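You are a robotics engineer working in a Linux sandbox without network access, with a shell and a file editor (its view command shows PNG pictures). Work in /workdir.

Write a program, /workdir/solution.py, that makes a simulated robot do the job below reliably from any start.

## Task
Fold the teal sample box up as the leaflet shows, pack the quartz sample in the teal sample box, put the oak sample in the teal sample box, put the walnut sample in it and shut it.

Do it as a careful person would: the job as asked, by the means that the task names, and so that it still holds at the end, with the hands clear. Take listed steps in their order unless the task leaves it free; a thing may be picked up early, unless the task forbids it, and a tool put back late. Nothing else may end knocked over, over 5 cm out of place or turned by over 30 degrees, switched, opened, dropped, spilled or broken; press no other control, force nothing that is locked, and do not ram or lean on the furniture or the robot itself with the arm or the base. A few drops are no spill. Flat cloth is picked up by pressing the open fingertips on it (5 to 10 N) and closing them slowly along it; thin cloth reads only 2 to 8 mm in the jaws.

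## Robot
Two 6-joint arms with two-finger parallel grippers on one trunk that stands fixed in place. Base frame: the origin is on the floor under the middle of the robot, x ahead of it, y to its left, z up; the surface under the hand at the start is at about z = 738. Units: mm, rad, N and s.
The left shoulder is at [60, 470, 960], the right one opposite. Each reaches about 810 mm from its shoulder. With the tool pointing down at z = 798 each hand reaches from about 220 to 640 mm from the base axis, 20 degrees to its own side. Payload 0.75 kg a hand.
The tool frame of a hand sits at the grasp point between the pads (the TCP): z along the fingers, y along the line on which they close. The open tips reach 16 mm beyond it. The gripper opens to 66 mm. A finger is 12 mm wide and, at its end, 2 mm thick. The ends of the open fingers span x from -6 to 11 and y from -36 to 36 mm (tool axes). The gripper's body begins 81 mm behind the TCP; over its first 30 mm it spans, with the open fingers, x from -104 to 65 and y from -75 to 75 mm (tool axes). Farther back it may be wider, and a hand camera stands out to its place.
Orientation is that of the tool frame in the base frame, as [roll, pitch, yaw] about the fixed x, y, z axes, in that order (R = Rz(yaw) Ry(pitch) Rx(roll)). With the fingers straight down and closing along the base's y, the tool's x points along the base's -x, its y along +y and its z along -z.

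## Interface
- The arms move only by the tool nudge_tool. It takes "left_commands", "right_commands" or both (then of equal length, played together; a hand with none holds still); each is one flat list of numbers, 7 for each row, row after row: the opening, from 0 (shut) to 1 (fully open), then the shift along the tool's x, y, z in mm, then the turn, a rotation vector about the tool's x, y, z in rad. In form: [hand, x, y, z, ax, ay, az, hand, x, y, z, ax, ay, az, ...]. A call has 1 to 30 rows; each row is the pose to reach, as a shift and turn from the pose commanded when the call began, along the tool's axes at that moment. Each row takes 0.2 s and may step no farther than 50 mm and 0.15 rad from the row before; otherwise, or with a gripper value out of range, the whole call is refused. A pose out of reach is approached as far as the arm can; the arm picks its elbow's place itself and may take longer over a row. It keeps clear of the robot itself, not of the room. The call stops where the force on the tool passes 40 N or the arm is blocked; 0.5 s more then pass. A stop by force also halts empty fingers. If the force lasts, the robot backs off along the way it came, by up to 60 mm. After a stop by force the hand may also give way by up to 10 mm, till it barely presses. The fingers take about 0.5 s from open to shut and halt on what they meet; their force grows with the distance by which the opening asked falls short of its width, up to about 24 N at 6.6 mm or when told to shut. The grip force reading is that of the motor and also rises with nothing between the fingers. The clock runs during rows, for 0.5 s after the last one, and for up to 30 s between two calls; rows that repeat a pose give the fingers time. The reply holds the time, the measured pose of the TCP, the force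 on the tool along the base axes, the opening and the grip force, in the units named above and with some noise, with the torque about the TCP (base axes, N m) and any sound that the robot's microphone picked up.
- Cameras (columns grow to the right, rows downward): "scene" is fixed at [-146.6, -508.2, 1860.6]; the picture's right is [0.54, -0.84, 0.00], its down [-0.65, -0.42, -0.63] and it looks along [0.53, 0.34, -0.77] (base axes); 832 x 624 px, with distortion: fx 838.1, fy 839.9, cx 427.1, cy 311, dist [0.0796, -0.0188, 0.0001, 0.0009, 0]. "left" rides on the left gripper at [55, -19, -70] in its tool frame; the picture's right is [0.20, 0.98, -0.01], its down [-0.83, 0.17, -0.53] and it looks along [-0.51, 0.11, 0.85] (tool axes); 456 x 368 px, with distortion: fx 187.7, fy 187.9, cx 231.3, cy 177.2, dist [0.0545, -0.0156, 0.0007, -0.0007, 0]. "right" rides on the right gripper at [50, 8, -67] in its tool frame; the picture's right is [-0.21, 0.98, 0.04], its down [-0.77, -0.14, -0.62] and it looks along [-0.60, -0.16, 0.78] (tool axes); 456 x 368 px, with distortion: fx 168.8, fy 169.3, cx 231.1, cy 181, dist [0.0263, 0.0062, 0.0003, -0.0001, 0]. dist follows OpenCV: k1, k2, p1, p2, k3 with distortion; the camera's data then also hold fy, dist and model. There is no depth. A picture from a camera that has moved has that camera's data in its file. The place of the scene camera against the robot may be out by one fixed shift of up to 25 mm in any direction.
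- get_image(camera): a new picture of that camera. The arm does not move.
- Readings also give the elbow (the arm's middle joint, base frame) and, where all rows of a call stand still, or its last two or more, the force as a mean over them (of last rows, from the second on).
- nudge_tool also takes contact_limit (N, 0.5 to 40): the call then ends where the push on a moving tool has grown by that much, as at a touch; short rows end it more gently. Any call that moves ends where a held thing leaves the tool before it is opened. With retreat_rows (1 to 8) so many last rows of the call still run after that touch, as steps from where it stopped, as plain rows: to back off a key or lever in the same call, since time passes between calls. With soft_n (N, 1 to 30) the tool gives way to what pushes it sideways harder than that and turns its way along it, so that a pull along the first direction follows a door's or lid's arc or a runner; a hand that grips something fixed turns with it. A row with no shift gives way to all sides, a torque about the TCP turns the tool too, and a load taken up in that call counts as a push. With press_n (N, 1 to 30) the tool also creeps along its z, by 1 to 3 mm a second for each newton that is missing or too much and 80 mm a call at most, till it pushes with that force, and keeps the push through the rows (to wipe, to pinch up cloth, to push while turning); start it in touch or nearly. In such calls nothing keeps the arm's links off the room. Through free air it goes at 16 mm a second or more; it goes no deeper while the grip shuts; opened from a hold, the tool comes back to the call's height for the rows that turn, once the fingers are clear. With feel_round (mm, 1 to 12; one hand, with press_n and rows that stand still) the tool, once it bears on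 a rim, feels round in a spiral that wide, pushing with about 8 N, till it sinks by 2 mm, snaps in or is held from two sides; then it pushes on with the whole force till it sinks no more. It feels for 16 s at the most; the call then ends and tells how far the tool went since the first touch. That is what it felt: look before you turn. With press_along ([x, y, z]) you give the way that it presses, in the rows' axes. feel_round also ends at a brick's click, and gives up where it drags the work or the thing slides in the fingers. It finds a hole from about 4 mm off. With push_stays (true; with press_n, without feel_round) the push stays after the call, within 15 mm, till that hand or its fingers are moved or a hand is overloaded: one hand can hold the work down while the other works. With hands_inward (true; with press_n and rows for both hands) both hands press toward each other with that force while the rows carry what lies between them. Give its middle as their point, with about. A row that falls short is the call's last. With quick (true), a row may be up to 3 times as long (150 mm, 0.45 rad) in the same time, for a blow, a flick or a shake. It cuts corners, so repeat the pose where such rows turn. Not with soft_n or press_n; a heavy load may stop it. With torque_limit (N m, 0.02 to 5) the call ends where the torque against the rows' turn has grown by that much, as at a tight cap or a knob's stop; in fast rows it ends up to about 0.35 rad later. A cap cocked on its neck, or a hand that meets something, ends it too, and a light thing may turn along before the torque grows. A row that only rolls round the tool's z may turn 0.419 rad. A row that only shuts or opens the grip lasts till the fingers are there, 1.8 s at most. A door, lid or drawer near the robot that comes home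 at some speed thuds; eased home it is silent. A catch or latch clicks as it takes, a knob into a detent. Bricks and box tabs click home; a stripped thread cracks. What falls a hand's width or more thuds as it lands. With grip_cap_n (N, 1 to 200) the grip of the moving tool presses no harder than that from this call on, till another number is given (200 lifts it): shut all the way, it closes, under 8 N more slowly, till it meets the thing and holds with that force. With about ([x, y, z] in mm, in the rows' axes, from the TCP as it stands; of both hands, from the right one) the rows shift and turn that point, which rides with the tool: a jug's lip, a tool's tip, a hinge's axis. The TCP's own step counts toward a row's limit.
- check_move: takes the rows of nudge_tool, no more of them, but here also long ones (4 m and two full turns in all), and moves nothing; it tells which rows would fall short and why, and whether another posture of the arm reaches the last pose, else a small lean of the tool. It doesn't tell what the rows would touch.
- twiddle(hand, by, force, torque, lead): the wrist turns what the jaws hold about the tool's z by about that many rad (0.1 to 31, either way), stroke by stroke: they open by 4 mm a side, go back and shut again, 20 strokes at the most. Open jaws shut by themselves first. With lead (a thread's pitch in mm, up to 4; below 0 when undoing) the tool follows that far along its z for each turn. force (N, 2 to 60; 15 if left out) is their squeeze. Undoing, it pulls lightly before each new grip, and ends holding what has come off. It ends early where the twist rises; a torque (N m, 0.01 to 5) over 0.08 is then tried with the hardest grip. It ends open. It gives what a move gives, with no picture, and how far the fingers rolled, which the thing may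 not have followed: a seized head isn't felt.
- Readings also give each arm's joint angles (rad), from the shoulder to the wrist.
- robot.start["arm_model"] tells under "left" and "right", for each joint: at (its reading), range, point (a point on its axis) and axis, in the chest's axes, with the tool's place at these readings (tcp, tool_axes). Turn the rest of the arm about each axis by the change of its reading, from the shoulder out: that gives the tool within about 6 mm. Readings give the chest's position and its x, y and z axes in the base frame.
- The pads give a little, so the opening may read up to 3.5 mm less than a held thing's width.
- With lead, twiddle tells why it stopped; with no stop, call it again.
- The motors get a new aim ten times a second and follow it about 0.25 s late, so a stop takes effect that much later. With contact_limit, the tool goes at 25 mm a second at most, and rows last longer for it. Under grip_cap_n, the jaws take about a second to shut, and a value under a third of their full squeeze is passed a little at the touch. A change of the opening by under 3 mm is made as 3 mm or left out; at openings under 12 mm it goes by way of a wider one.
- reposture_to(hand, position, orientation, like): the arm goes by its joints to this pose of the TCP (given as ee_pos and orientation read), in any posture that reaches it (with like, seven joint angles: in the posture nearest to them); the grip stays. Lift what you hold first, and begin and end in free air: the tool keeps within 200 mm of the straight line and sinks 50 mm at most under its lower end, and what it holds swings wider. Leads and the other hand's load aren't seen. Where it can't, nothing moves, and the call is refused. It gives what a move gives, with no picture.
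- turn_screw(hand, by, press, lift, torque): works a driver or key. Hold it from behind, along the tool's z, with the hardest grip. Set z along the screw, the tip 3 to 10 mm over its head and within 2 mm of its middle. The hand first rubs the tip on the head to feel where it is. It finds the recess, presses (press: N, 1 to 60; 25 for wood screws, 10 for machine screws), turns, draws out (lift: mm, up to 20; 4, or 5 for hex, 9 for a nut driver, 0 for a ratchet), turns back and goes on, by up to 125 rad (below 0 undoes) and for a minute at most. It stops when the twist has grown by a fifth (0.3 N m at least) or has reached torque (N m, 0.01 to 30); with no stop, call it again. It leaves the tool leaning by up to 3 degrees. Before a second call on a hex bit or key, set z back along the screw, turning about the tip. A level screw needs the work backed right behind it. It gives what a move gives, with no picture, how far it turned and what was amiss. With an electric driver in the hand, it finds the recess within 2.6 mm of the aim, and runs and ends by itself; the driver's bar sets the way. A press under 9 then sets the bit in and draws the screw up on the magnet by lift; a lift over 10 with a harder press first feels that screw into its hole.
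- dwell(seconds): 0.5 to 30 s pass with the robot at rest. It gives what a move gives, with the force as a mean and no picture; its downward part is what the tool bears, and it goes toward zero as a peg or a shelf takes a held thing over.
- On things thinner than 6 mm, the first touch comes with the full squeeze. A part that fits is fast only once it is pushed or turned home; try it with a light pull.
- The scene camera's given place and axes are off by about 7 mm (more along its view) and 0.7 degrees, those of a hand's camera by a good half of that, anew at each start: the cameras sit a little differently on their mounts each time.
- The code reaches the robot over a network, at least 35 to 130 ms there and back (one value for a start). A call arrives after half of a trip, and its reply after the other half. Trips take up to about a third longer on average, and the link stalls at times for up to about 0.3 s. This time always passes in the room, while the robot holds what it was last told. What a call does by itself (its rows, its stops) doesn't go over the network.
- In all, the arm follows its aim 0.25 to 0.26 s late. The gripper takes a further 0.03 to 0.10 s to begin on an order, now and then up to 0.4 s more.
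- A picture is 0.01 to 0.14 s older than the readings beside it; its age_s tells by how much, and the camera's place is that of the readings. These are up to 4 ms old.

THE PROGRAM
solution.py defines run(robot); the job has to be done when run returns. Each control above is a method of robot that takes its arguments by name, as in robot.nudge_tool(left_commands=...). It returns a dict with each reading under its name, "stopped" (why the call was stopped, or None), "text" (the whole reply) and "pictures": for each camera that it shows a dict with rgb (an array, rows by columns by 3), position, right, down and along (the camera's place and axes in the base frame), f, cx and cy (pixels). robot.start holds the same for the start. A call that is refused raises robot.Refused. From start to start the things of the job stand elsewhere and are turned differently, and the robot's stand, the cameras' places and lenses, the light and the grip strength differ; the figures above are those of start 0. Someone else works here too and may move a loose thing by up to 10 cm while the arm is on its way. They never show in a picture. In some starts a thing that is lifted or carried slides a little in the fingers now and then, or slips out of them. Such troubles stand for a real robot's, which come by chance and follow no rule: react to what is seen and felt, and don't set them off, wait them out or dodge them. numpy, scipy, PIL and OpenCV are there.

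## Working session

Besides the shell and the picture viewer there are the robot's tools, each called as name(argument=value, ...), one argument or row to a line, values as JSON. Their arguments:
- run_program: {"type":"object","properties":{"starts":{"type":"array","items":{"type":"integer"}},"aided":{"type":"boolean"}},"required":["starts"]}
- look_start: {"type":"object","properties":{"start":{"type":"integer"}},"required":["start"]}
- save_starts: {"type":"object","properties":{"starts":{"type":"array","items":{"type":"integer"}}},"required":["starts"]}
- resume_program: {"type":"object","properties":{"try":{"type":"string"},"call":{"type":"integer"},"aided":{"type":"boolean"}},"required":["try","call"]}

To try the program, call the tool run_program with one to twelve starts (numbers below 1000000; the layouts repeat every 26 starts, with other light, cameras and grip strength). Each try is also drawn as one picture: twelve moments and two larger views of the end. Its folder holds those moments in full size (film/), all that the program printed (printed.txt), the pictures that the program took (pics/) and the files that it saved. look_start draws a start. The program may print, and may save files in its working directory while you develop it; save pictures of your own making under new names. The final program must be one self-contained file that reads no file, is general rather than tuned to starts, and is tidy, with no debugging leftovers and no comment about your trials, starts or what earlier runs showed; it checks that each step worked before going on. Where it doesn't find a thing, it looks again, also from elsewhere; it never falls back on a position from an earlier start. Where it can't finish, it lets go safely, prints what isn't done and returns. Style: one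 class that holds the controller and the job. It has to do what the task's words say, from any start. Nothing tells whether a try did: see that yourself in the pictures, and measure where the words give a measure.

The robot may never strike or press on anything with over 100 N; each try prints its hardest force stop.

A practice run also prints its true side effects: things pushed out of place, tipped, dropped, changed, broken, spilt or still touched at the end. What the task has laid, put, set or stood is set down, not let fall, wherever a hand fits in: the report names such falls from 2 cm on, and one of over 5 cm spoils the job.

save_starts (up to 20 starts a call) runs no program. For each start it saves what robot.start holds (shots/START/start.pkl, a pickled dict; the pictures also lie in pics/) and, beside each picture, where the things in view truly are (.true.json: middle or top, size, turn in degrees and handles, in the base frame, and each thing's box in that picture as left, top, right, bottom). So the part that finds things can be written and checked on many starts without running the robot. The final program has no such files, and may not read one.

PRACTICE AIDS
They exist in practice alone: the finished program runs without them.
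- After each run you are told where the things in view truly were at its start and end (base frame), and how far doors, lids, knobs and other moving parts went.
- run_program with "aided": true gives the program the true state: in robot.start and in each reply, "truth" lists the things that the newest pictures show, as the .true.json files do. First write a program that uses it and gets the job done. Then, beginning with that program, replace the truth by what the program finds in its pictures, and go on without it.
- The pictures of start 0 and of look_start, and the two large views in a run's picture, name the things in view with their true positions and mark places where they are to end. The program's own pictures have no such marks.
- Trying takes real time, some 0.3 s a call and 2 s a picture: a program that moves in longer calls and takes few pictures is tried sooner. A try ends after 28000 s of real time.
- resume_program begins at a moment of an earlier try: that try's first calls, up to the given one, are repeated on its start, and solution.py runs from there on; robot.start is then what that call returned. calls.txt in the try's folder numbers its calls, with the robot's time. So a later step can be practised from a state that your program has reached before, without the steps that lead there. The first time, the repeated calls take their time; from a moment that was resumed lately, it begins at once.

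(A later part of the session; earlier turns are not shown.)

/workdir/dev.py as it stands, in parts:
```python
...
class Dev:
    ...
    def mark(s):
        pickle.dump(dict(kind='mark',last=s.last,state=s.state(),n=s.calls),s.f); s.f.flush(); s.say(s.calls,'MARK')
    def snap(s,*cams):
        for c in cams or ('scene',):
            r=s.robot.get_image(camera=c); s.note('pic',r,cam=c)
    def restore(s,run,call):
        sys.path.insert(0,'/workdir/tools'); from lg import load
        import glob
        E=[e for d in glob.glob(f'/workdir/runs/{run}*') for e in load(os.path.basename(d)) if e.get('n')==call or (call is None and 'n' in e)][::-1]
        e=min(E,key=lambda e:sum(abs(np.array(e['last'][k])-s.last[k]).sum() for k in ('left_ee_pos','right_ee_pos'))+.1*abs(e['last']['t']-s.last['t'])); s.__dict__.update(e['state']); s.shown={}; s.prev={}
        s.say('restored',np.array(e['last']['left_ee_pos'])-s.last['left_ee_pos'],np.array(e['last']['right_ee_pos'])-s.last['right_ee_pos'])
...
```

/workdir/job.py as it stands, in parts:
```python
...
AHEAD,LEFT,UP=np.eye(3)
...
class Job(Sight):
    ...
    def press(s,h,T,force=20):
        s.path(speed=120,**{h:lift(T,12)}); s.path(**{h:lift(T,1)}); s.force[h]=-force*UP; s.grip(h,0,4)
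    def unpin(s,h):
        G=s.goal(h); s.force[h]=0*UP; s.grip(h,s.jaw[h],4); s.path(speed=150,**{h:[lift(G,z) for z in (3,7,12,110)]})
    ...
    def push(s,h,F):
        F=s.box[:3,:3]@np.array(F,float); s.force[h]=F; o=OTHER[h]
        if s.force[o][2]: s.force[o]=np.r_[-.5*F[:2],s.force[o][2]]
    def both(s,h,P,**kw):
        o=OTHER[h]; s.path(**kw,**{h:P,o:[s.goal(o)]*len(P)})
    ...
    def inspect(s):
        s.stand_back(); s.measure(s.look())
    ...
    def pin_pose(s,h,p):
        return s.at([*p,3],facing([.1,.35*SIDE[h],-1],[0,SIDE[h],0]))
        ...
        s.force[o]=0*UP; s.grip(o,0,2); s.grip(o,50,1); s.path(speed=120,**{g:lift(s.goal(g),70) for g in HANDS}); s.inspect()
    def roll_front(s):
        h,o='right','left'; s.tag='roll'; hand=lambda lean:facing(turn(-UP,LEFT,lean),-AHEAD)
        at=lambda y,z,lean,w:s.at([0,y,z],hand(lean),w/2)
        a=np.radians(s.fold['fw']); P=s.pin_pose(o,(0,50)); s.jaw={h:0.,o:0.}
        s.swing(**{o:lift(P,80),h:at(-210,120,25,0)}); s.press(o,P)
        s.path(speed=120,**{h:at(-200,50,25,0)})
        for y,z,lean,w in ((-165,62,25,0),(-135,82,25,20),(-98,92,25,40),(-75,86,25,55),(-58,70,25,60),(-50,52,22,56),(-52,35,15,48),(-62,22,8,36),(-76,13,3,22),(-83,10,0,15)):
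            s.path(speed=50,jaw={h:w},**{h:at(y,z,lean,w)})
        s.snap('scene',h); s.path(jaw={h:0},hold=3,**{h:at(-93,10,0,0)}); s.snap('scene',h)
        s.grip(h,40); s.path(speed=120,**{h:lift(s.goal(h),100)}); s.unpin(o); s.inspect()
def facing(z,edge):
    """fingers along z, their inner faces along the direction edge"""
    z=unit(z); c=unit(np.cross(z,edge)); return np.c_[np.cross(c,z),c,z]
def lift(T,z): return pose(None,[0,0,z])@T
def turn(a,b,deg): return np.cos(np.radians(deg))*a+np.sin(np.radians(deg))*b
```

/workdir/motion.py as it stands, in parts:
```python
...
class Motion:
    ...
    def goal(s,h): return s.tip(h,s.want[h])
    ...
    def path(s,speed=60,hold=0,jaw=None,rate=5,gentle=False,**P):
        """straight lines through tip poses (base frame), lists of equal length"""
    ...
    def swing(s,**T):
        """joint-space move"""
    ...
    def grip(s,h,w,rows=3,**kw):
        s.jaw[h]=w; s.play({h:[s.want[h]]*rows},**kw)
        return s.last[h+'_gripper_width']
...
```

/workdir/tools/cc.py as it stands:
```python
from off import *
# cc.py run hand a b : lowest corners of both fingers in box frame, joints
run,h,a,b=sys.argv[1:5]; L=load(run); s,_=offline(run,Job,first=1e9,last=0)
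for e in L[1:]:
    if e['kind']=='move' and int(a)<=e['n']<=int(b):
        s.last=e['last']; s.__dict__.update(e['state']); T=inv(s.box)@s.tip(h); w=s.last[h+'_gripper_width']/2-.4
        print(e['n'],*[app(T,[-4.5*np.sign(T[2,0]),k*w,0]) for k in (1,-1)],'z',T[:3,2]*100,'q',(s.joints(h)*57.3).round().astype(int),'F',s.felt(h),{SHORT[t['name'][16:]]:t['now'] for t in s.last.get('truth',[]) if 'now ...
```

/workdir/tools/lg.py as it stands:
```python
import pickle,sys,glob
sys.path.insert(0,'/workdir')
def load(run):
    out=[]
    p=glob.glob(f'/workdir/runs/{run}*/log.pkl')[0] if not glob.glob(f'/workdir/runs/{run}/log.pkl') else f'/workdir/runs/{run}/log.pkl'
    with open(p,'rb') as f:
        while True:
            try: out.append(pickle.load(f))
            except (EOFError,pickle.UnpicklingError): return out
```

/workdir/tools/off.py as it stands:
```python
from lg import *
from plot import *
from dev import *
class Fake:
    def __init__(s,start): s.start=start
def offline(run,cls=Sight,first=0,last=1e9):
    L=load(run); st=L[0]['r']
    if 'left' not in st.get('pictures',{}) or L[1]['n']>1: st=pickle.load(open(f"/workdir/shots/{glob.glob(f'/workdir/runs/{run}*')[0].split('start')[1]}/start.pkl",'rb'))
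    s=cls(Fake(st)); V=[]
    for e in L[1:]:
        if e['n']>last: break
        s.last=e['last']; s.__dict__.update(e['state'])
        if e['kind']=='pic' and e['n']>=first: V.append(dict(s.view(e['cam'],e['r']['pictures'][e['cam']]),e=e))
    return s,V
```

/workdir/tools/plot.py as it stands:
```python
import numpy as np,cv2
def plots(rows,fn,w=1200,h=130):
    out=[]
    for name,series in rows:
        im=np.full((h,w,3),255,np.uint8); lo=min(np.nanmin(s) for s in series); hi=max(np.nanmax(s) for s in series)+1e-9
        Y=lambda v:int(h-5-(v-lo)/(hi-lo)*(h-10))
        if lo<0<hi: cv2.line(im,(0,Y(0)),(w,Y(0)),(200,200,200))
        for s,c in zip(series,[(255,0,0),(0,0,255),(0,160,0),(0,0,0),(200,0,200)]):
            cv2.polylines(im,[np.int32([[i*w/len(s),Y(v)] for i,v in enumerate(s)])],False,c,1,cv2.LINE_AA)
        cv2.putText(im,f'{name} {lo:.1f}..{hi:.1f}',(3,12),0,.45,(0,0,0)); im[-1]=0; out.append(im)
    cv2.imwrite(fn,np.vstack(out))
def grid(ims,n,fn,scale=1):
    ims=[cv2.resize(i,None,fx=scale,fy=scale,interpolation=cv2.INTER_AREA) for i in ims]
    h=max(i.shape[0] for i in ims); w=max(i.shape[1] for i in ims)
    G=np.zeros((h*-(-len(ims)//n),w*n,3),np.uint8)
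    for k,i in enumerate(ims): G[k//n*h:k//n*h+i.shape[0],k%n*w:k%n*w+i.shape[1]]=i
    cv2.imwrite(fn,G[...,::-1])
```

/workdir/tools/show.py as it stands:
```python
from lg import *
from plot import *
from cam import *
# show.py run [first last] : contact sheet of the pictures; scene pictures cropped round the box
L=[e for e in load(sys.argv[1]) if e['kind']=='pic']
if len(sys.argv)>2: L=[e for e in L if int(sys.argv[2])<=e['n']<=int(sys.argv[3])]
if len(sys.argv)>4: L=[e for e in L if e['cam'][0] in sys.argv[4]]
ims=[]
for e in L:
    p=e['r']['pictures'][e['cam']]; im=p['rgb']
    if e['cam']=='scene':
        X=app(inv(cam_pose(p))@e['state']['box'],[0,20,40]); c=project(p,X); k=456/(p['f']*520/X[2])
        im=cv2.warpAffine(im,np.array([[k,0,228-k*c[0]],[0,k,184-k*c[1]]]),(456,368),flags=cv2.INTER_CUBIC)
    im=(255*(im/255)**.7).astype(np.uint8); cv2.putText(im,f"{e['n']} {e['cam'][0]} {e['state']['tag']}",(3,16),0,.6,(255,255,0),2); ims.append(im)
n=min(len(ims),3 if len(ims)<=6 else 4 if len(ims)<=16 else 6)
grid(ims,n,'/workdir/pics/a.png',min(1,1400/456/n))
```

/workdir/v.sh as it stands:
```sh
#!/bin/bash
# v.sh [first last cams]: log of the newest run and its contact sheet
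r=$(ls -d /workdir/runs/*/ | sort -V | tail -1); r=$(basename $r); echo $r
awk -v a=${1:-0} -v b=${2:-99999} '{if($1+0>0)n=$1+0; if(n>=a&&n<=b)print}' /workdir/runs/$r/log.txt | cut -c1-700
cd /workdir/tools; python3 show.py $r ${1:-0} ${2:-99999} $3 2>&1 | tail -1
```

resume_program(
  try="038_start19",
  call=259,
  aided=true,
)

```text
start 19: the program ran to its end; ended at 487 s after 62 calls; force stops 0; side effects: none; picture: runs/047_start19/film.png
truly, at the start (base frame, mm): teal sample box middle [288.0, -67.0, 750.0], turned 15.0 degrees; quartz sample middle [581.0, -213.0, 759.0], turned -159.0 degrees; teal sample box inside top [288.0, -65.0, 752.0], turned 15.0 degrees; oak sample middle [245.0, -330.0, 759.0], turned 161.0 degrees; walnut sample middle [474.0, -443.0, 759.0], turned 27.0 degrees; teal sample box right side middle [402.0, -37.0, 750.0], turned to 0.0 degrees (shut 90.0, open 0.0); teal sample box right back ear middle [370.0, 81.0, 750.0], turned to 0.0 degrees (shut 90.0, open 0.0); teal sample box back wall middle [257.0, 51.0, 750.0], turned to -0.0 degrees (shut 90.0, open 0.0); teal sample box right front ear middle [433.0, -156.0, 750.0], turned to -0.0 degrees (shut 90.0, open 0.0); teal sample box front wall middle [319.0, -185.0, 750.0], turned to -0.0 degrees (shut 90.0, open 0.0); teal sample box left side middle [175.0, -97.0, 750.0], turned to 0.0 degrees (shut 90.0, open 0.0); teal sample box right lid wing middle [330.0, 195.0, 750.0], turned to 0.0 degrees (shut 90.0, open 0.0); teal sample box wall top middle [327.0, -213.0, 750.0], turned to -0.0 degrees (shut 90.0, open 0.0); teal sample box lid middle [227.0, 165.0, 750.0], turned to 0.0 degrees (shut 90.0, open 0.0); teal sample box inner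 wall middle [334.0, -241.0, 750.0], turned to 0.0 degrees (shut 90.0, open 0.0); teal sample box left front ear middle [206.0, -215.0, 750.0], turned to -0.0 degrees (shut 90.0, open 0.0)
truly, at the end (base frame, mm): teal sample box middle [429.0, 8.0, 750.0], turned 0.0 degrees; quartz sample middle [581.0, -213.0, 759.0], turned -159.0 degrees; teal sample box inside top [429.0, 10.0, 752.0], turned 0.0 degrees; oak sample middle [245.0, -330.0, 759.0], turned 161.0 degrees; walnut sample middle [474.0, -443.0, 759.0], turned 27.0 degrees; teal sample box inner wall middle [429.0, -104.0, 814.0], turned to 64.6 degrees (shut 90.0, open 0.0); teal sample box wall top middle [429.0, -121.0, 794.0], turned to 20.1 degrees (shut 90.0, open 0.0); teal sample box left front ear middle [364.0, -88.0, 779.0], turned to 82.9 degrees (shut 90.0, open 0.0); teal sample box front wall middle [429.0, -104.0, 770.0], turned to 51.2 degrees (shut 90.0, open 0.0); teal sample box left back ear middle [329.0, 130.0, 775.0], turned to -11.7 degrees (shut 90.0, open 0.0); teal sample box back wall middle [429.0, 131.0, 750.0], turned to -0.0 degrees (shut 90.0, open 0.0); teal sample box lid middle [429.0, 248.0, 750.0], turned to -0.0 degrees (shut 90.0, open 0.0); teal sample box right back ear middle [534.0, 127.0, 775.0], turned to -24.3 degrees (shut 90.0, open 0.0); teal sample box left side middle [335.0, 8.0, 776.0], turned to 84.5 degrees (shut 90.0, open 0.0); teal sample box left lid wing middle [322.0, 251.0, 750.0], turned to 0.1 degrees (shut 90.0, open 0.0); teal sample box right side middle [522.0, 8.0, 776.0], turned to 86.6 degrees (shut 90.0, open 0.0)
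truly, parts that move: teal sample box right side turns from 90 (shut) to 0 (open) degrees: 0 at the start, 0 to 87.2 on the way, 86.6 at the end; teal sample box right back ear turns from 90 (shut) to 0 (open) degrees: 0 at the start, -24.3 to 0 on the way, -24.3 at the end; teal sample box back wall turns from 90 (shut) to 0 (open) degrees: -0 at the start, -0 to -0 on the way, -0 at the end; teal sample box right front ear turns from 90 (shut) to 0 (open) degrees: -0 at the start, -0 to 113.4 on the way, 89.5 at the end; teal sample box front wall turns from 90 (shut) to 0 (open) degrees: -0 at the start, -0 to 91.8 on the way, 51.2 at the end; teal sample box left side turns from 90 (shut) to 0 (open) degrees: 0 at the start, 0 to 87.2 on the way, 84.5 at the end; teal sample box right lid wing turns from 90 (shut) to 0 (open) degrees: 0 at the start, 0 to 0 on the way, 0 at the end; teal sample box wall top turns from 90 (shut) to 0 (open) degrees: -0 at the start, -0.5 to 42.4 on the way, 20.1 at the end
```

```bash
cd /workdir && ./v.sh
```

```text
047_start19
restored [0.  0.1 0. ] [-0.3  0.2 -0.1]
260 fw L(0 49 82.0|0 -1 -1|w0 F2 -2 -3) R(1 -182 77.5|1 -1 0|w66 F2 1 -12) Lfe=78 Rfe=86 Rs=87 Ls=85 Lbe=-12 Rbe=-24
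268 fw L(0 49 2.6|0 -1 -1|w0 F2 -5 -31) R(17 -175 31.8|4 0 2|w66 F-6 3 10) iw=4 wt=5 fw=7
269 fw R(6 -154 55.3|-7 14 4|w66 F-1 0 6) wt=0 iw=0 fw=0
275 fw L(0 50 2.7|0 0 -1|w0 F-1 -2 -27) R(16 -175 31.1|3 0 2|w66 F-3 4 10) iw=4 wt=5 fw=7
276 fw R(15 -167 53.4|2 1 2|w66 F-4 2 10) iw=9 wt=10 fw=15
277 fw R(13 -153 75.2|0 2 1|w66 F-8 -1 12) fw=29
278 fw L(0 49 2.8|0 -1 -1|w0 F0 0 -26) R(14 -173 87.1|1 -1 1|w66 F-4 -3 4) iw=0 wt=0 fw=7
282 fw R(3 -150 56.9|3 2 4|w66 F-2 3 5) iw=6 wt=7 fw=27
283 fw L(0 49 2.8|0 -1 -1|w0 F1 -3 -31) R(1 -67 106.1|1 0 0|w66 F1 3 -3) fw=84 Ls=80 Rfe=89 Lfe=88
284 fw R(1 -51 104.5|1 -1 0|w66 F0 3 -3) iw=9 wt=11 fw=90 Lfe=91
285 fw R(3 -38 100.1|3 -4 -1|w66 F0 4 -4) iw=13 wt=25 Rfe=103 Lfe=94
286 fw L(0 50 2.8|0 0 -1|w0 F0 0 -29) R(2 -140 73.6|2 0 2|w66 F1 1 -3) iw=1 wt=9 fw=48 Rfe=86 Lfe=78
   fold {'fw': 48, 'wt': 9, 'Ls': 80, 'Lfe': 78, 'Lbe': -12, 'Rs': 86, 'Rfe': 86, 'Rbe': -24} box [435.1   5.5 748.7] -0.4
293 MARK
294 roll L(0 49 82.5|0 -1 0|w0 F3 -4 -6) R(1 -210 121.2|1 0 1|w0 F-3 -2 -1)
295 roll L(1 50 15.1|1 0 0|w0 F5 -6 -14)
296 roll L(1 50 3.7|1 0 0|w0 F5 -6 -12)
297 roll L(2 50 2.6|2 0 -1|w0 F1 -2 -29)
298 roll R(1 -200 51.2|1 0 1|w0 F3 3 -10)
299 roll R(2 -165 62.3|2 0 0|w0 F4 4 -8)
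300 roll R(1 -146 76.6|1 -2 -1|w20 F-3 -1 1) fw=64 Lfe=82
301 roll R(2 -120 83.3|2 -4 0|w40 F3 5 -9) fw=84 Rfe=89 Lfe=88
302 roll R(4 -103 75.6|4 -3 1|w54 F5 7 -13) iw=10 wt=22 fw=91 Rfe=96 Lfe=94
303 roll R(4 -89 59.8|4 -4 2|w60 F8 10 -13) wt=35 iw=29 Rfe=113 Lfe=98
304 roll R(7 -79 47.2|7 -3 6|w56 F3 6 -16) wt=28 iw=63 Rfe=105 Lfe=95
305 roll R(9 -76 39.4|9 0 11|w48 F5 8 -23) iw=86 wt=21 Rfe=96 Lfe=93
306 roll R(9 -80 33.8|9 0 14|w38 F6 9 -23) iw=103 Rfe=90 Lfe=89 Ls=82
307 roll R(9 -82 31.2|9 5 19|w32 F3 4 -24) iw=109 wt=26
308 roll R(9 -85 30.3|9 6 20|w27 F1 3 -22) iw=112 wt=30 Ls=84
311 roll R(9 -89 29.2|9 4 19|w18 F7 9 -31) wt=40 iw=116
314 roll R(5 -88 17.1|5 5 7|w40 F2 2 -17) iw=114 fw=89 wt=36 Ls=87
315 roll R(1 -93 113.2|1 0 3|w40 F1 1 3) iw=65 wt=20 fw=51 Ls=84
316 roll L(2 50 2.7|2 0 -1|w0 F1 -2 -10)
317 roll L(0 48 113.4|0 -2 -1|w0 F-3 4 9)
318 roll L(-19 154 149.7|1 -1 0|w66 F-3 4 5) R(-18 -95 151.3|2 0 1|w66 F0 0 2)
   fold {'fw': 51, 'wt': 20, 'iw': 65, 'Ls': 84, 'Lfe': 83, 'Lbe': -12, 'Rs': 87, 'Rfe': 90, 'Rbe': -24} box [435.3   5.5 748.7] -0.3
321 MARK
```

View /workdir/pics/a.png

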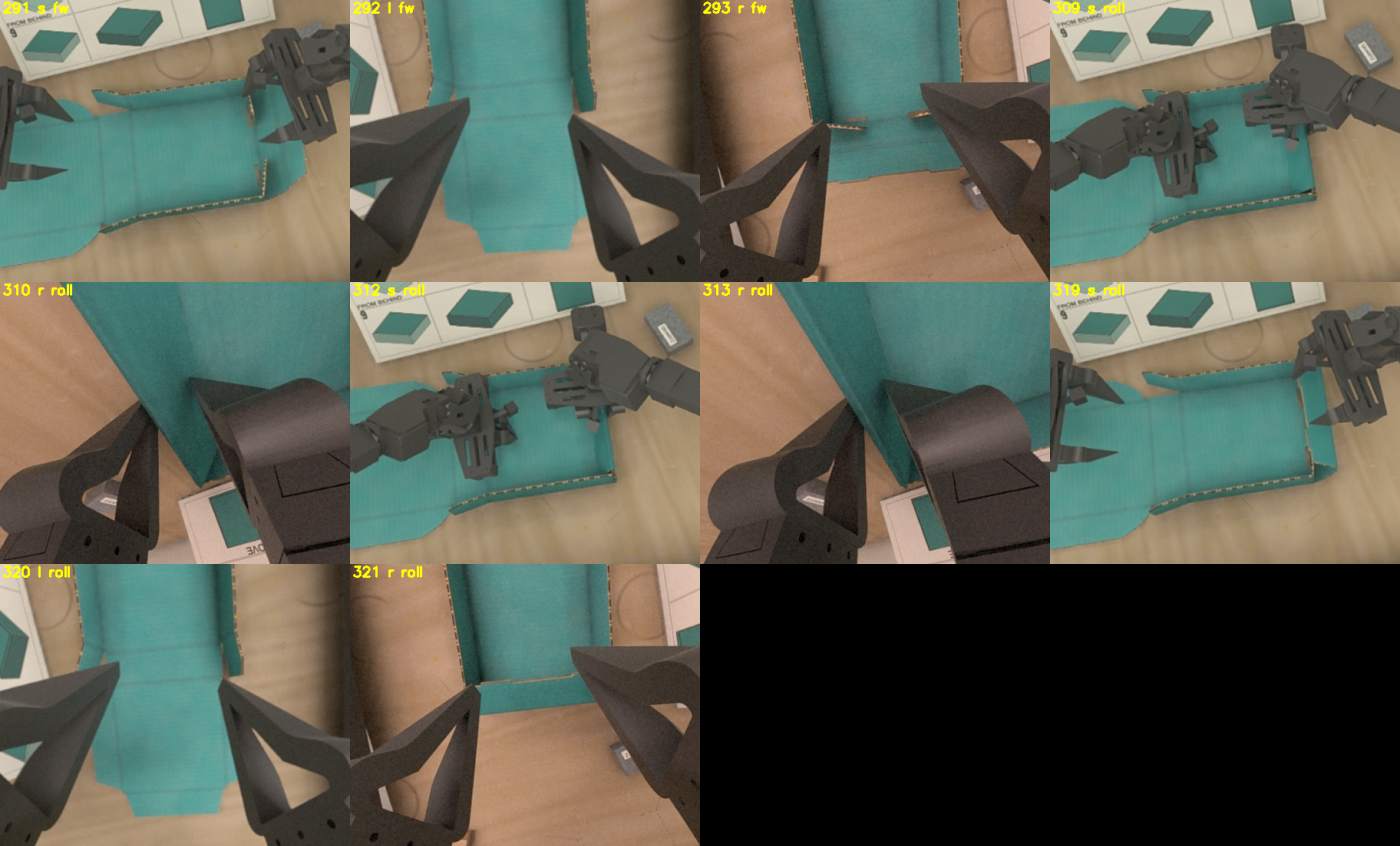

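```bash
cd /workdir/tools && python3 - <<'E'
from off import *
L=load('047')
for e in L[1:]:
    if e['n'] in (285,303,311) and e['kind']=='move':
        I=inv(e['state']['box'])@e['state']['gauge']
        for t in e['last']['truth']:
            if t['name'][16:] in ('front wall','wall top','inner wall','right front ear','left front ear','right side'): print(e['n'],t['name'][16:],app(I,t['centre']),app(I,t['pivot']),t['now'],t['size'] if e['n']==285 else '')
print([t for t in e['last']['truth'] if 'inner' in t['name']])
E
python3 cc.py 047 right 302 314
```

```text
302 [ -0.9 -79.1  87.2] [  -1.1 -127.5   64. ] z [  0.5  43.2 -90.2] q [36 34 88 29 47 22] F [  5.2   7.3 -12.6] {}
303 [ -0.8 -62.4  72.3] [  -0.6 -115.8   47.2] z [  0.4  42.5 -90.5] q [38 37 85 29 46 23] F [  7.7  10.2 -12.7] {}
304 [  2.4 -53.6  58.2] [   2.2 -104.2   36.2] z [  1.   39.9 -91.7] q [39 40 82 26 47 26] F [  2.6   5.7 -15.6] {}
305 [  4.2 -53.2  46.6] [  4.5 -97.9  32.2] z [  1.4  30.7 -95.2] q [41 43 77 17 51 34] F [  4.9   7.9 -22.9] {}
306 [  4.4 -61.4  37. ] [  4.3 -98.5  30.5] z [  1.9  17.4 -98.5] q [43 45 71  8 58 42] F [  6.    8.7 -22.8] {}
307 [  4.9 -66.9  32.7] [  4.6 -97.9  29.6] z [  2.7   9.9 -99.5] q [44 47 67  4 62 46] F [  2.8   4.5 -24.2] {}
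308 [  4.7 -71.5  30.8] [  4.5 -98.   29.5] z [  3.1   5.1 -99.8] q [45 48 66  2 64 48] F [  1.2   2.6 -21.7] {}
311 [  4.8 -80.1  29.3] [  4.7 -97.8  28.9] z [  2.4   2.2 -99.9] q [45 49 64  1 66 48] F [  7.4   8.8 -31. ] {}
314 [  0.5 -68.5  17.4] [   0.4 -108.    16.7] z [   1.1    1.8 -100. ] q [45 50 65  1 66 48] F [  1.8   2.2 -17.2] {}Traceback (most recent call last):
  File "<stdin>", line 7, in <module>
KeyError: 'size'
```

```bash
cd /workdir/tools && python3 - <<'E'
from off import *
L=load('047')
for e in L[1:]:
    if e['n'] in (285,303,311) and e['kind']=='move':
        I=inv(e['state']['box'])@e['state']['gauge']
        for t in e['last']['truth']:
            if t['name'][16:] in ('front wall','wall top','inner wall','right front ear','left front ear','right side'): print(e['n'],t['name'][16:],app(I,t['centre']),app(I,t['pivot']),t['now'])
print([t for t in e['last']['truth'] if 'inner' in t['name']])
from PIL import Image
ims=[e['r']['pictures'][e['cam']]['rgb'] for e in L[1:] if e['n'] in (293,313,321) and e['kind']=='pic']
c=[ims[0][120:260,150:330],ims[1][170:310,130:310],ims[2][100:240,150:330]]
Image.fromarray(np.hstack([cv2.resize((255*(i/255)**.6).astype(np.uint8),None,fx=2.7,fy=2.7,interpolation=cv2.INTER_CUBIC) for i in c])).save('/workdir/pics/b.png')
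E
```

```text
285 inner wall [ -0.2 -76.6  77. ] [ -0.1 -91.6  58. ] 12.7
285 wall top [ -0.1 -93.6  55. ] [ -0.1 -94.6  51. ] 24.9
285 front wall [ -0.1 -95.6  26. ] [ -0.1 -95.6   0. ] 91.1
285 right side [93.4  0.9 26. ] [91.4  0.9  0. ] 85.8
285 right front ear [ 64.9 -85.2  28. ] [ 93.9 -92.1  27. ] 103.2
285 left front ear [-67.1 -90.9  31. ] [-96.1 -93.1  26. ] 94.0
303 wall top [ -0.3 -93.2  54. ] [ -0.3 -95.2  51. ] 35.4
303 inner wall [  0.6 -68.2  67. ] [ -0.3 -91.2  57. ] 29.1
303 front wall [ -0.3 -96.2  26. ] [ -0.3 -96.2   0. ] 91.8
303 right front ear [ 66.6 -81.   28. ] [ 93.7 -92.9  27. ] 113.4
303 left front ear [-67.4 -89.4  31. ] [-96.3 -93.4  26. ] 97.6
303 right side [93.4  0.1 26. ] [91.4  0.1  0. ] 85.0
311 wall top [  0.7 -94.2  54. ] [  0.7 -97.2  51. ] 40.4
311 inner wall [  0.6 -82.2  34. ] [  0.7 -92.2  57. ] 116.5
311 front wall [  0.7 -96.2  26. ] [  0.7 -96.2   0. ] 89.5
311 right side [93.4  0.1 26. ] [91.4  0.1  0. ] 86.3
[{'name': 'teal sample box inner wall', 'centre': [429.0, -104.0, 814.0], 'handles': [[429.0, -92.0, 826.0]], 'moves': 'turns', 'axis': [-1.0, 0.0, 0.0], 'pivot': [429.0, -122.0, 797.0], 'now': 64.6, 'shut_open': [90.0, 0.0]}]
```

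View /workdir/pics/b.png

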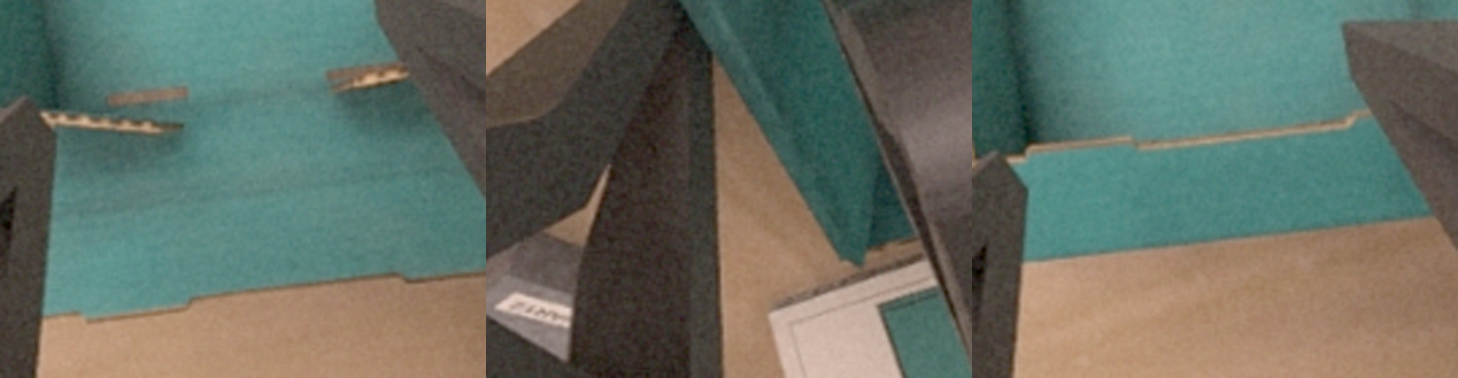

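```bash
cd /workdir && python3 - <<'E'
t=open('job.py').read()
a=t.index("    def roll_front"); b=t.index("def facing(")
t=t[:a]+'''    def roll_front(s):
        h,o='right','left'; s.tag='roll'; hand=lambda lean:facing(turn(-UP,LEFT,lean),-AHEAD)
        at=lambda p,lean,w:s.at(p,hand(lean),w/2); foot=-96.5*LEFT; top=foot+LEFT+51*UP; brow=top+6*LEFT; way=lambda a:turn(-LEFT,UP,a)
        a=s.fold['fw']-15; P=s.pin_pose(o,(0,50)); s.jaw={h:0.,o:0.}; T=at(foot+70*way(a),35,0)
        s.swing(**{o:lift(P,80),h:at(foot+70*way(a)+[0,-50,90],35,0)}); s.press(o,P)
        s.path(speed=120,**{h:[at(foot+70*way(a)-50*LEFT,35,0),T]})
        s.push(h,3*LEFT); s.both(h,[at(foot+70*way(b)-3*way(b+90),35,0) for b in np.linspace(a,92,5)[1:]])
        for b,F in ((120,9),(150,12),(180,15),(195,20)):
            s.push(h,F*way(min(b,175)+85)); s.both(h,[at(top+20*way(b)-2.5*way(b+90),35-(b-90)/7,0)],speed=30)
        for b,r,lean,w in ((15,25,22,48),(20,36,22,54),(40,38,15,48),(60,40,8,36),(78,42,3,24),(88,42,0,15)):
            s.push(h,5*way(b+255)*[0,0,1]); s.both(h,[at(brow+r*way(180+b)-1.5*way(b+270),lean,w)],speed=40,jaw={h:w})
        s.snap('scene',h); s.push(h,0*UP); s.both(h,[at([0,-93,9],0,0)],jaw={h:0},hold=3); s.snap('scene',h)
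        s.grip(h,40); s.path(speed=120,**{h:lift(s.goal(h),100)}); s.unpin(o); s.inspect()
'''+t[b:]
open('job.py','w').write(t)
E
cat > solution.py <<'E'
import sys; sys.path.insert(0,'/workdir')
from dev import *
@guarded
def run(s):
    s.restore('047',293)
    s.roll_front(); s.mark()
E
```

```text
(no output)
```

resume_program(
  try="047_start19",
  call=293,
  aided=true,
)

```text
start 19: the program ran to its end; ended at 470 s after 11 calls; force stops 1, the hardest at 40 N; side effects: sample box is still touched; sample box inner is still touched; picture: runs/048_start19/film.png
truly, at the start (base frame, mm): teal sample box middle [288.0, -67.0, 750.0], turned 15.0 degrees; quartz sample middle [581.0, -213.0, 759.0], turned -159.0 degrees; teal sample box inside top [288.0, -65.0, 752.0], turned 15.0 degrees; oak sample middle [245.0, -330.0, 759.0], turned 161.0 degrees; walnut sample middle [474.0, -443.0, 759.0], turned 27.0 degrees; teal sample box right side middle [402.0, -37.0, 750.0], turned to 0.0 degrees (shut 90.0, open 0.0); teal sample box right back ear middle [370.0, 81.0, 750.0], turned to 0.0 degrees (shut 90.0, open 0.0); teal sample box back wall middle [257.0, 51.0, 750.0], turned to -0.0 degrees (shut 90.0, open 0.0); teal sample box right front ear middle [433.0, -156.0, 750.0], turned to -0.0 degrees (shut 90.0, open 0.0); teal sample box front wall middle [319.0, -185.0, 750.0], turned to -0.0 degrees (shut 90.0, open 0.0); teal sample box left side middle [175.0, -97.0, 750.0], turned to 0.0 degrees (shut 90.0, open 0.0); teal sample box right lid wing middle [330.0, 195.0, 750.0], turned to 0.0 degrees (shut 90.0, open 0.0); teal sample box wall top middle [327.0, -213.0, 750.0], turned to -0.0 degrees (shut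 90.0, open 0.0); teal sample box lid middle [227.0, 165.0, 750.0], turned to 0.0 degrees (shut 90.0, open 0.0); teal sample box inner wall middle [334.0, -241.0, 750.0], turned to 0.0 degrees (shut 90.0, open 0.0); teal sample box left front ear middle [206.0, -215.0, 750.0], turned to -0.0 degrees (shut 90.0, open 0.0)
truly, at the end (base frame, mm): teal sample box middle [429.0, 8.0, 750.0], turned 0.0 degrees; quartz sample middle [581.0, -213.0, 759.0], turned -159.0 degrees; teal sample box inside top [429.0, 10.0, 752.0], turned 0.0 degrees; oak sample middle [245.0, -330.0, 759.0], turned 161.0 degrees; walnut sample middle [474.0, -443.0, 759.0], turned 27.0 degrees; teal sample box wall top middle [429.0, -83.0, 802.0], turned to 69.8 degrees (shut 90.0, open 0.0); teal sample box inner wall middle [429.0, -55.0, 807.0], turned to 9.3 degrees (shut 90.0, open 0.0); teal sample box front wall middle [429.0, -87.0, 776.0], turned to 92.4 degrees (shut 90.0, open 0.0); teal sample box back wall middle [429.0, 131.0, 750.0], turned to 0.0 degrees (shut 90.0, open 0.0); teal sample box left front ear middle [361.0, -73.0, 779.0], turned to 113.9 degrees (shut 90.0, open 0.0); teal sample box right side middle [523.0, 8.0, 776.0], turned to 83.6 degrees (shut 90.0, open 0.0); teal sample box left side middle [334.0, 9.0, 776.0], turned to 83.3 degrees (shut 90.0, open 0.0); teal sample box left back ear middle [329.0, 130.0, 775.0], turned to -11.7 degrees (shut 90.0, open 0.0); teal sample box right back ear middle [535.0, 128.0, 774.0], turned to -24.3 degrees (shut 90.0, open 0.0); teal sample box lid middle [429.0, 248.0, 750.0], turned to -0.0 degrees (shut 90.0, open 0.0); teal sample box right lid wing middle [536.0, 251.0, 750.0], turned to 0.0 degrees (shut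 90.0, open 0.0)
truly, parts that move: teal sample box right side turns from 90 (shut) to 0 (open) degrees: 0 at the start, 0 to 86.6 on the way, 83.6 at the end; teal sample box right back ear turns from 90 (shut) to 0 (open) degrees: 0 at the start, -24.3 to 0 on the way, -24.3 at the end; teal sample box back wall turns from 90 (shut) to 0 (open) degrees: -0 at the start, -0 to -0 on the way, 0 at the end; teal sample box right front ear turns from 90 (shut) to 0 (open) degrees: -0 at the start, -0 to 137.8 on the way, 116.9 at the end; teal sample box front wall turns from 90 (shut) to 0 (open) degrees: -0 at the start, -0 to 93.4 on the way, 92.4 at the end; teal sample box left side turns from 90 (shut) to 0 (open) degrees: 0 at the start, 0 to 84.7 on the way, 83.3 at the end; teal sample box right lid wing turns from 90 (shut) to 0 (open) degrees: 0 at the start, 0 to 0 on the way, 0 at the end; teal sample box wall top turns from 90 (shut) to 0 (open) degrees: -0 at the start, -0.5 to 69.8 on the way, 69.8 at the end
```

```bash
cd /workdir && ./v.sh
```

```text
048_start19
restored [ 0.  -0.1  0. ] [0.1 0.  0.2]
294 roll L(0 49 82.8|0 -1 0|w0 F4 -5 -8) R(1 -205 129.6|1 0 2|w0 F-3 -2 0) wt=9 Rs=86 Ls=80 Lbe=-12 Rbe=-24 fw=48 Rfe=86 Lfe=78
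295 roll L(1 50 15.1|1 0 0|w0 F1 -2 -8)
296 roll L(0 50 3.2|0 0 -1|w0 F1 -1 -7)
297 roll L(1 50 2.7|1 0 -1|w0 F0 0 -27)
298 roll R(2 -155 38.1|2 0 0|w0 F7 7 -9)
299 roll R(-1 -95 71.5|-1 2 1|w0 F4 8 -7) fw=90 Rfe=90 Lfe=91
300 roll L(1 50 2.6|1 0 -1|w0 F0 -5 -27) R(0 -87 69.8|0 1 0|w0 F0 9 -9) iw=8 wt=23 fw=93 Lfe=103 Rfe=129
301 roll R(0 -78 62.6|0 1 -1|w0 F3 10 -15) wt=53 Lfe=108 Rfe=138
302 roll L(1 51 2.6|1 1 -1|w0 F0 -2 -27) R(0 -76 58.8|0 -1 5|w0 F10 15 -34) wt=65 Rfe=132 Lfe=113 Rs=84 Ls=82
303 roll L(1 50 2.8|0 0 0|w0 F2 -2 -11) R(1 -76 57.9|0 0 0|w0 F2 2 -10) wt=70 Rfe=117 !stopped in row 2 (right hand): the force on the tool passed its limit at 40 N (the readings are from after the stop); the commanded pose is now the measured one
9999 EXC Halt('stopped in row 2 (right hand): the force on the tool passed its limit at 40 N (the readings are from after the stop); the commanded pose is now the measured one') [('run', 6), ('roll_front', 120), ('both', 52), ('path', 122), ('play', 102)]
```

```bash
cd /workdir && sed -i 's/for b,F in ((120,9),(150,12),(180,15),(195,20)):/for b,F in ((120,7),(150,10),(175,12)):/; s/s.push(h,F\*way(min(b,175)+85))/s.push(h,F*way(b+100))/' job.py
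```

```text
(no output)
```

resume_program(
  try="047_start19",
  call=293,
  aided=true,
)

```text
start 19: the program ran to its end; ended at 470 s after 12 calls; force stops 1, the hardest at 40 N; side effects: sample box is still touched; sample box inner is still touched; picture: runs/049_start19/film.png
truly, at the start (base frame, mm): teal sample box middle [288.0, -67.0, 750.0], turned 15.0 degrees; quartz sample middle [581.0, -213.0, 759.0], turned -159.0 degrees; teal sample box inside top [288.0, -65.0, 752.0], turned 15.0 degrees; oak sample middle [245.0, -330.0, 759.0], turned 161.0 degrees; walnut sample middle [474.0, -443.0, 759.0], turned 27.0 degrees; teal sample box right side middle [402.0, -37.0, 750.0], turned to 0.0 degrees (shut 90.0, open 0.0); teal sample box right back ear middle [370.0, 81.0, 750.0], turned to 0.0 degrees (shut 90.0, open 0.0); teal sample box back wall middle [257.0, 51.0, 750.0], turned to -0.0 degrees (shut 90.0, open 0.0); teal sample box right front ear middle [433.0, -156.0, 750.0], turned to -0.0 degrees (shut 90.0, open 0.0); teal sample box front wall middle [319.0, -185.0, 750.0], turned to -0.0 degrees (shut 90.0, open 0.0); teal sample box left side middle [175.0, -97.0, 750.0], turned to 0.0 degrees (shut 90.0, open 0.0); teal sample box right lid wing middle [330.0, 195.0, 750.0], turned to 0.0 degrees (shut 90.0, open 0.0); teal sample box wall top middle [327.0, -213.0, 750.0], turned to -0.0 degrees (shut 90.0, open 0.0); teal sample box lid middle [227.0, 165.0, 750.0], turned to 0.0 degrees (shut 90.0, open 0.0); teal sample box inner wall middle [334.0, -241.0, 750.0], turned to 0.0 degrees (shut 90.0, open 0.0); teal sample box left front ear middle [206.0, -215.0, 750.0], turned to -0.0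 degrees (shut 90.0, open 0.0)
truly, at the end (base frame, mm): teal sample box middle [429.0, 8.0, 750.0], turned 0.0 degrees; quartz sample middle [581.0, -213.0, 759.0], turned -159.0 degrees; teal sample box inside top [429.0, 10.0, 752.0], turned 0.0 degrees; oak sample middle [245.0, -330.0, 759.0], turned 161.0 degrees; walnut sample middle [474.0, -443.0, 759.0], turned 27.0 degrees; teal sample box inner wall middle [429.0, -67.0, 801.0], turned to 5.5 degrees (shut 90.0, open 0.0); teal sample box wall top middle [428.0, -95.0, 801.0], turned to 96.7 degrees (shut 90.0, open 0.0); teal sample box front wall middle [428.0, -94.0, 776.0], turned to 78.1 degrees (shut 90.0, open 0.0); teal sample box back wall middle [429.0, 130.0, 750.0], turned to 0.0 degrees (shut 90.0, open 0.0); teal sample box right side middle [520.0, 8.0, 776.0], turned to 90.0 degrees (shut 90.0, open 0.0); teal sample box left side middle [337.0, 8.0, 776.0], turned to 90.0 degrees (shut 90.0, open 0.0); teal sample box left back ear middle [332.0, 130.0, 776.0], turned to -11.7 degrees (shut 90.0, open 0.0); teal sample box right back ear middle [532.0, 127.0, 776.0], turned to -24.3 degrees (shut 90.0, open 0.0); teal sample box lid middle [429.0, 247.0, 750.0], turned to -0.0 degrees (shut 90.0, open 0.0); teal sample box right lid wing middle [536.0, 251.0, 750.0], turned to 0.0 degrees (shut 90.0, open 0.0); teal sample box left lid wing middle [322.0, 251.0, 750.0], turned to 0.1 degrees (shut 90.0, open 0.0)
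truly, parts that move: teal sample box right side turns from 90 (shut) to 0 (open) degrees: 0 at the start, 0 to 90.5 on the way, 90 at the end; teal sample box right back ear turns from 90 (shut) to 0 (open) degrees: 0 at the start, -24.3 to 0 on the way, -24.3 at the end; teal sample box back wall turns from 90 (shut) to 0 (open) degrees: -0 at the start, -0 to -0 on the way, 0 at the end; teal sample box right front ear turns from 90 (shut) to 0 (open) degrees: -0 at the start, -0 to 135.1 on the way, 98 at the end; teal sample box front wall turns from 90 (shut) to 0 (open) degrees: -0 at the start, -0 to 93.2 on the way, 78.1 at the end; teal sample box left side turns from 90 (shut) to 0 (open) degrees: 0 at the start, 0 to 90.5 on the way, 90 at the end; teal sample box right lid wing turns from 90 (shut) to 0 (open) degrees: 0 at the start, 0 to 0 on the way, 0 at the end; teal sample box wall top turns from 90 (shut) to 0 (open) degrees: -0 at the start, -0 to 97.2 on the way, 96.7 at the end
```

```bash
cd /workdir && ./v.sh 299
```

```text
049_start19
299 roll R(-1 -95 71.7|-1 2 2|w0 F4 7 -6) fw=90 Rfe=90 Lfe=92
300 roll L(1 50 2.8|1 0 -1|w0 F2 -6 -30) R(3 -91 68.1|3 -3 -1|w0 F2 9 -9) iw=5 wt=19 Rfe=115 Lfe=98
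301 roll R(3 -82 62.6|3 -3 -1|w0 F1 6 -15) wt=49 iw=9 fw=93 Rfe=135 Lfe=105
302 roll L(2 50 2.7|2 0 -1|w0 F1 -2 -29) R(3 -79 58.7|3 -4 3|w0 F7 8 -27) wt=64 Lfe=112
303 roll R(3 -71 63.8|3 17 27|w46 F9 7 -47) iw=5 wt=97 fw=78 Rfe=101 Lfe=98 Rs=90 Ls=90
304 roll L(1 50 2.9|0 0 0|w0 F2 -2 -12) R(3 -67 65.4|0 0 0|w54 F1 1 -8) Rfe=98 Lfe=94 !stopped in row 2 (right hand): the force on the tool passed its limit at 40 N (the readings are from after the stop); the commanded pose is now the measured one
9999 EXC Halt('stopped in row 2 (right hand): the force on the tool passed its limit at 40 N (the readings are from after the stop); the commanded pose is now the measured one') [('run', 6), ('roll_front', 122), ('both', 52), ('path', 122), ('play', 102)]
```

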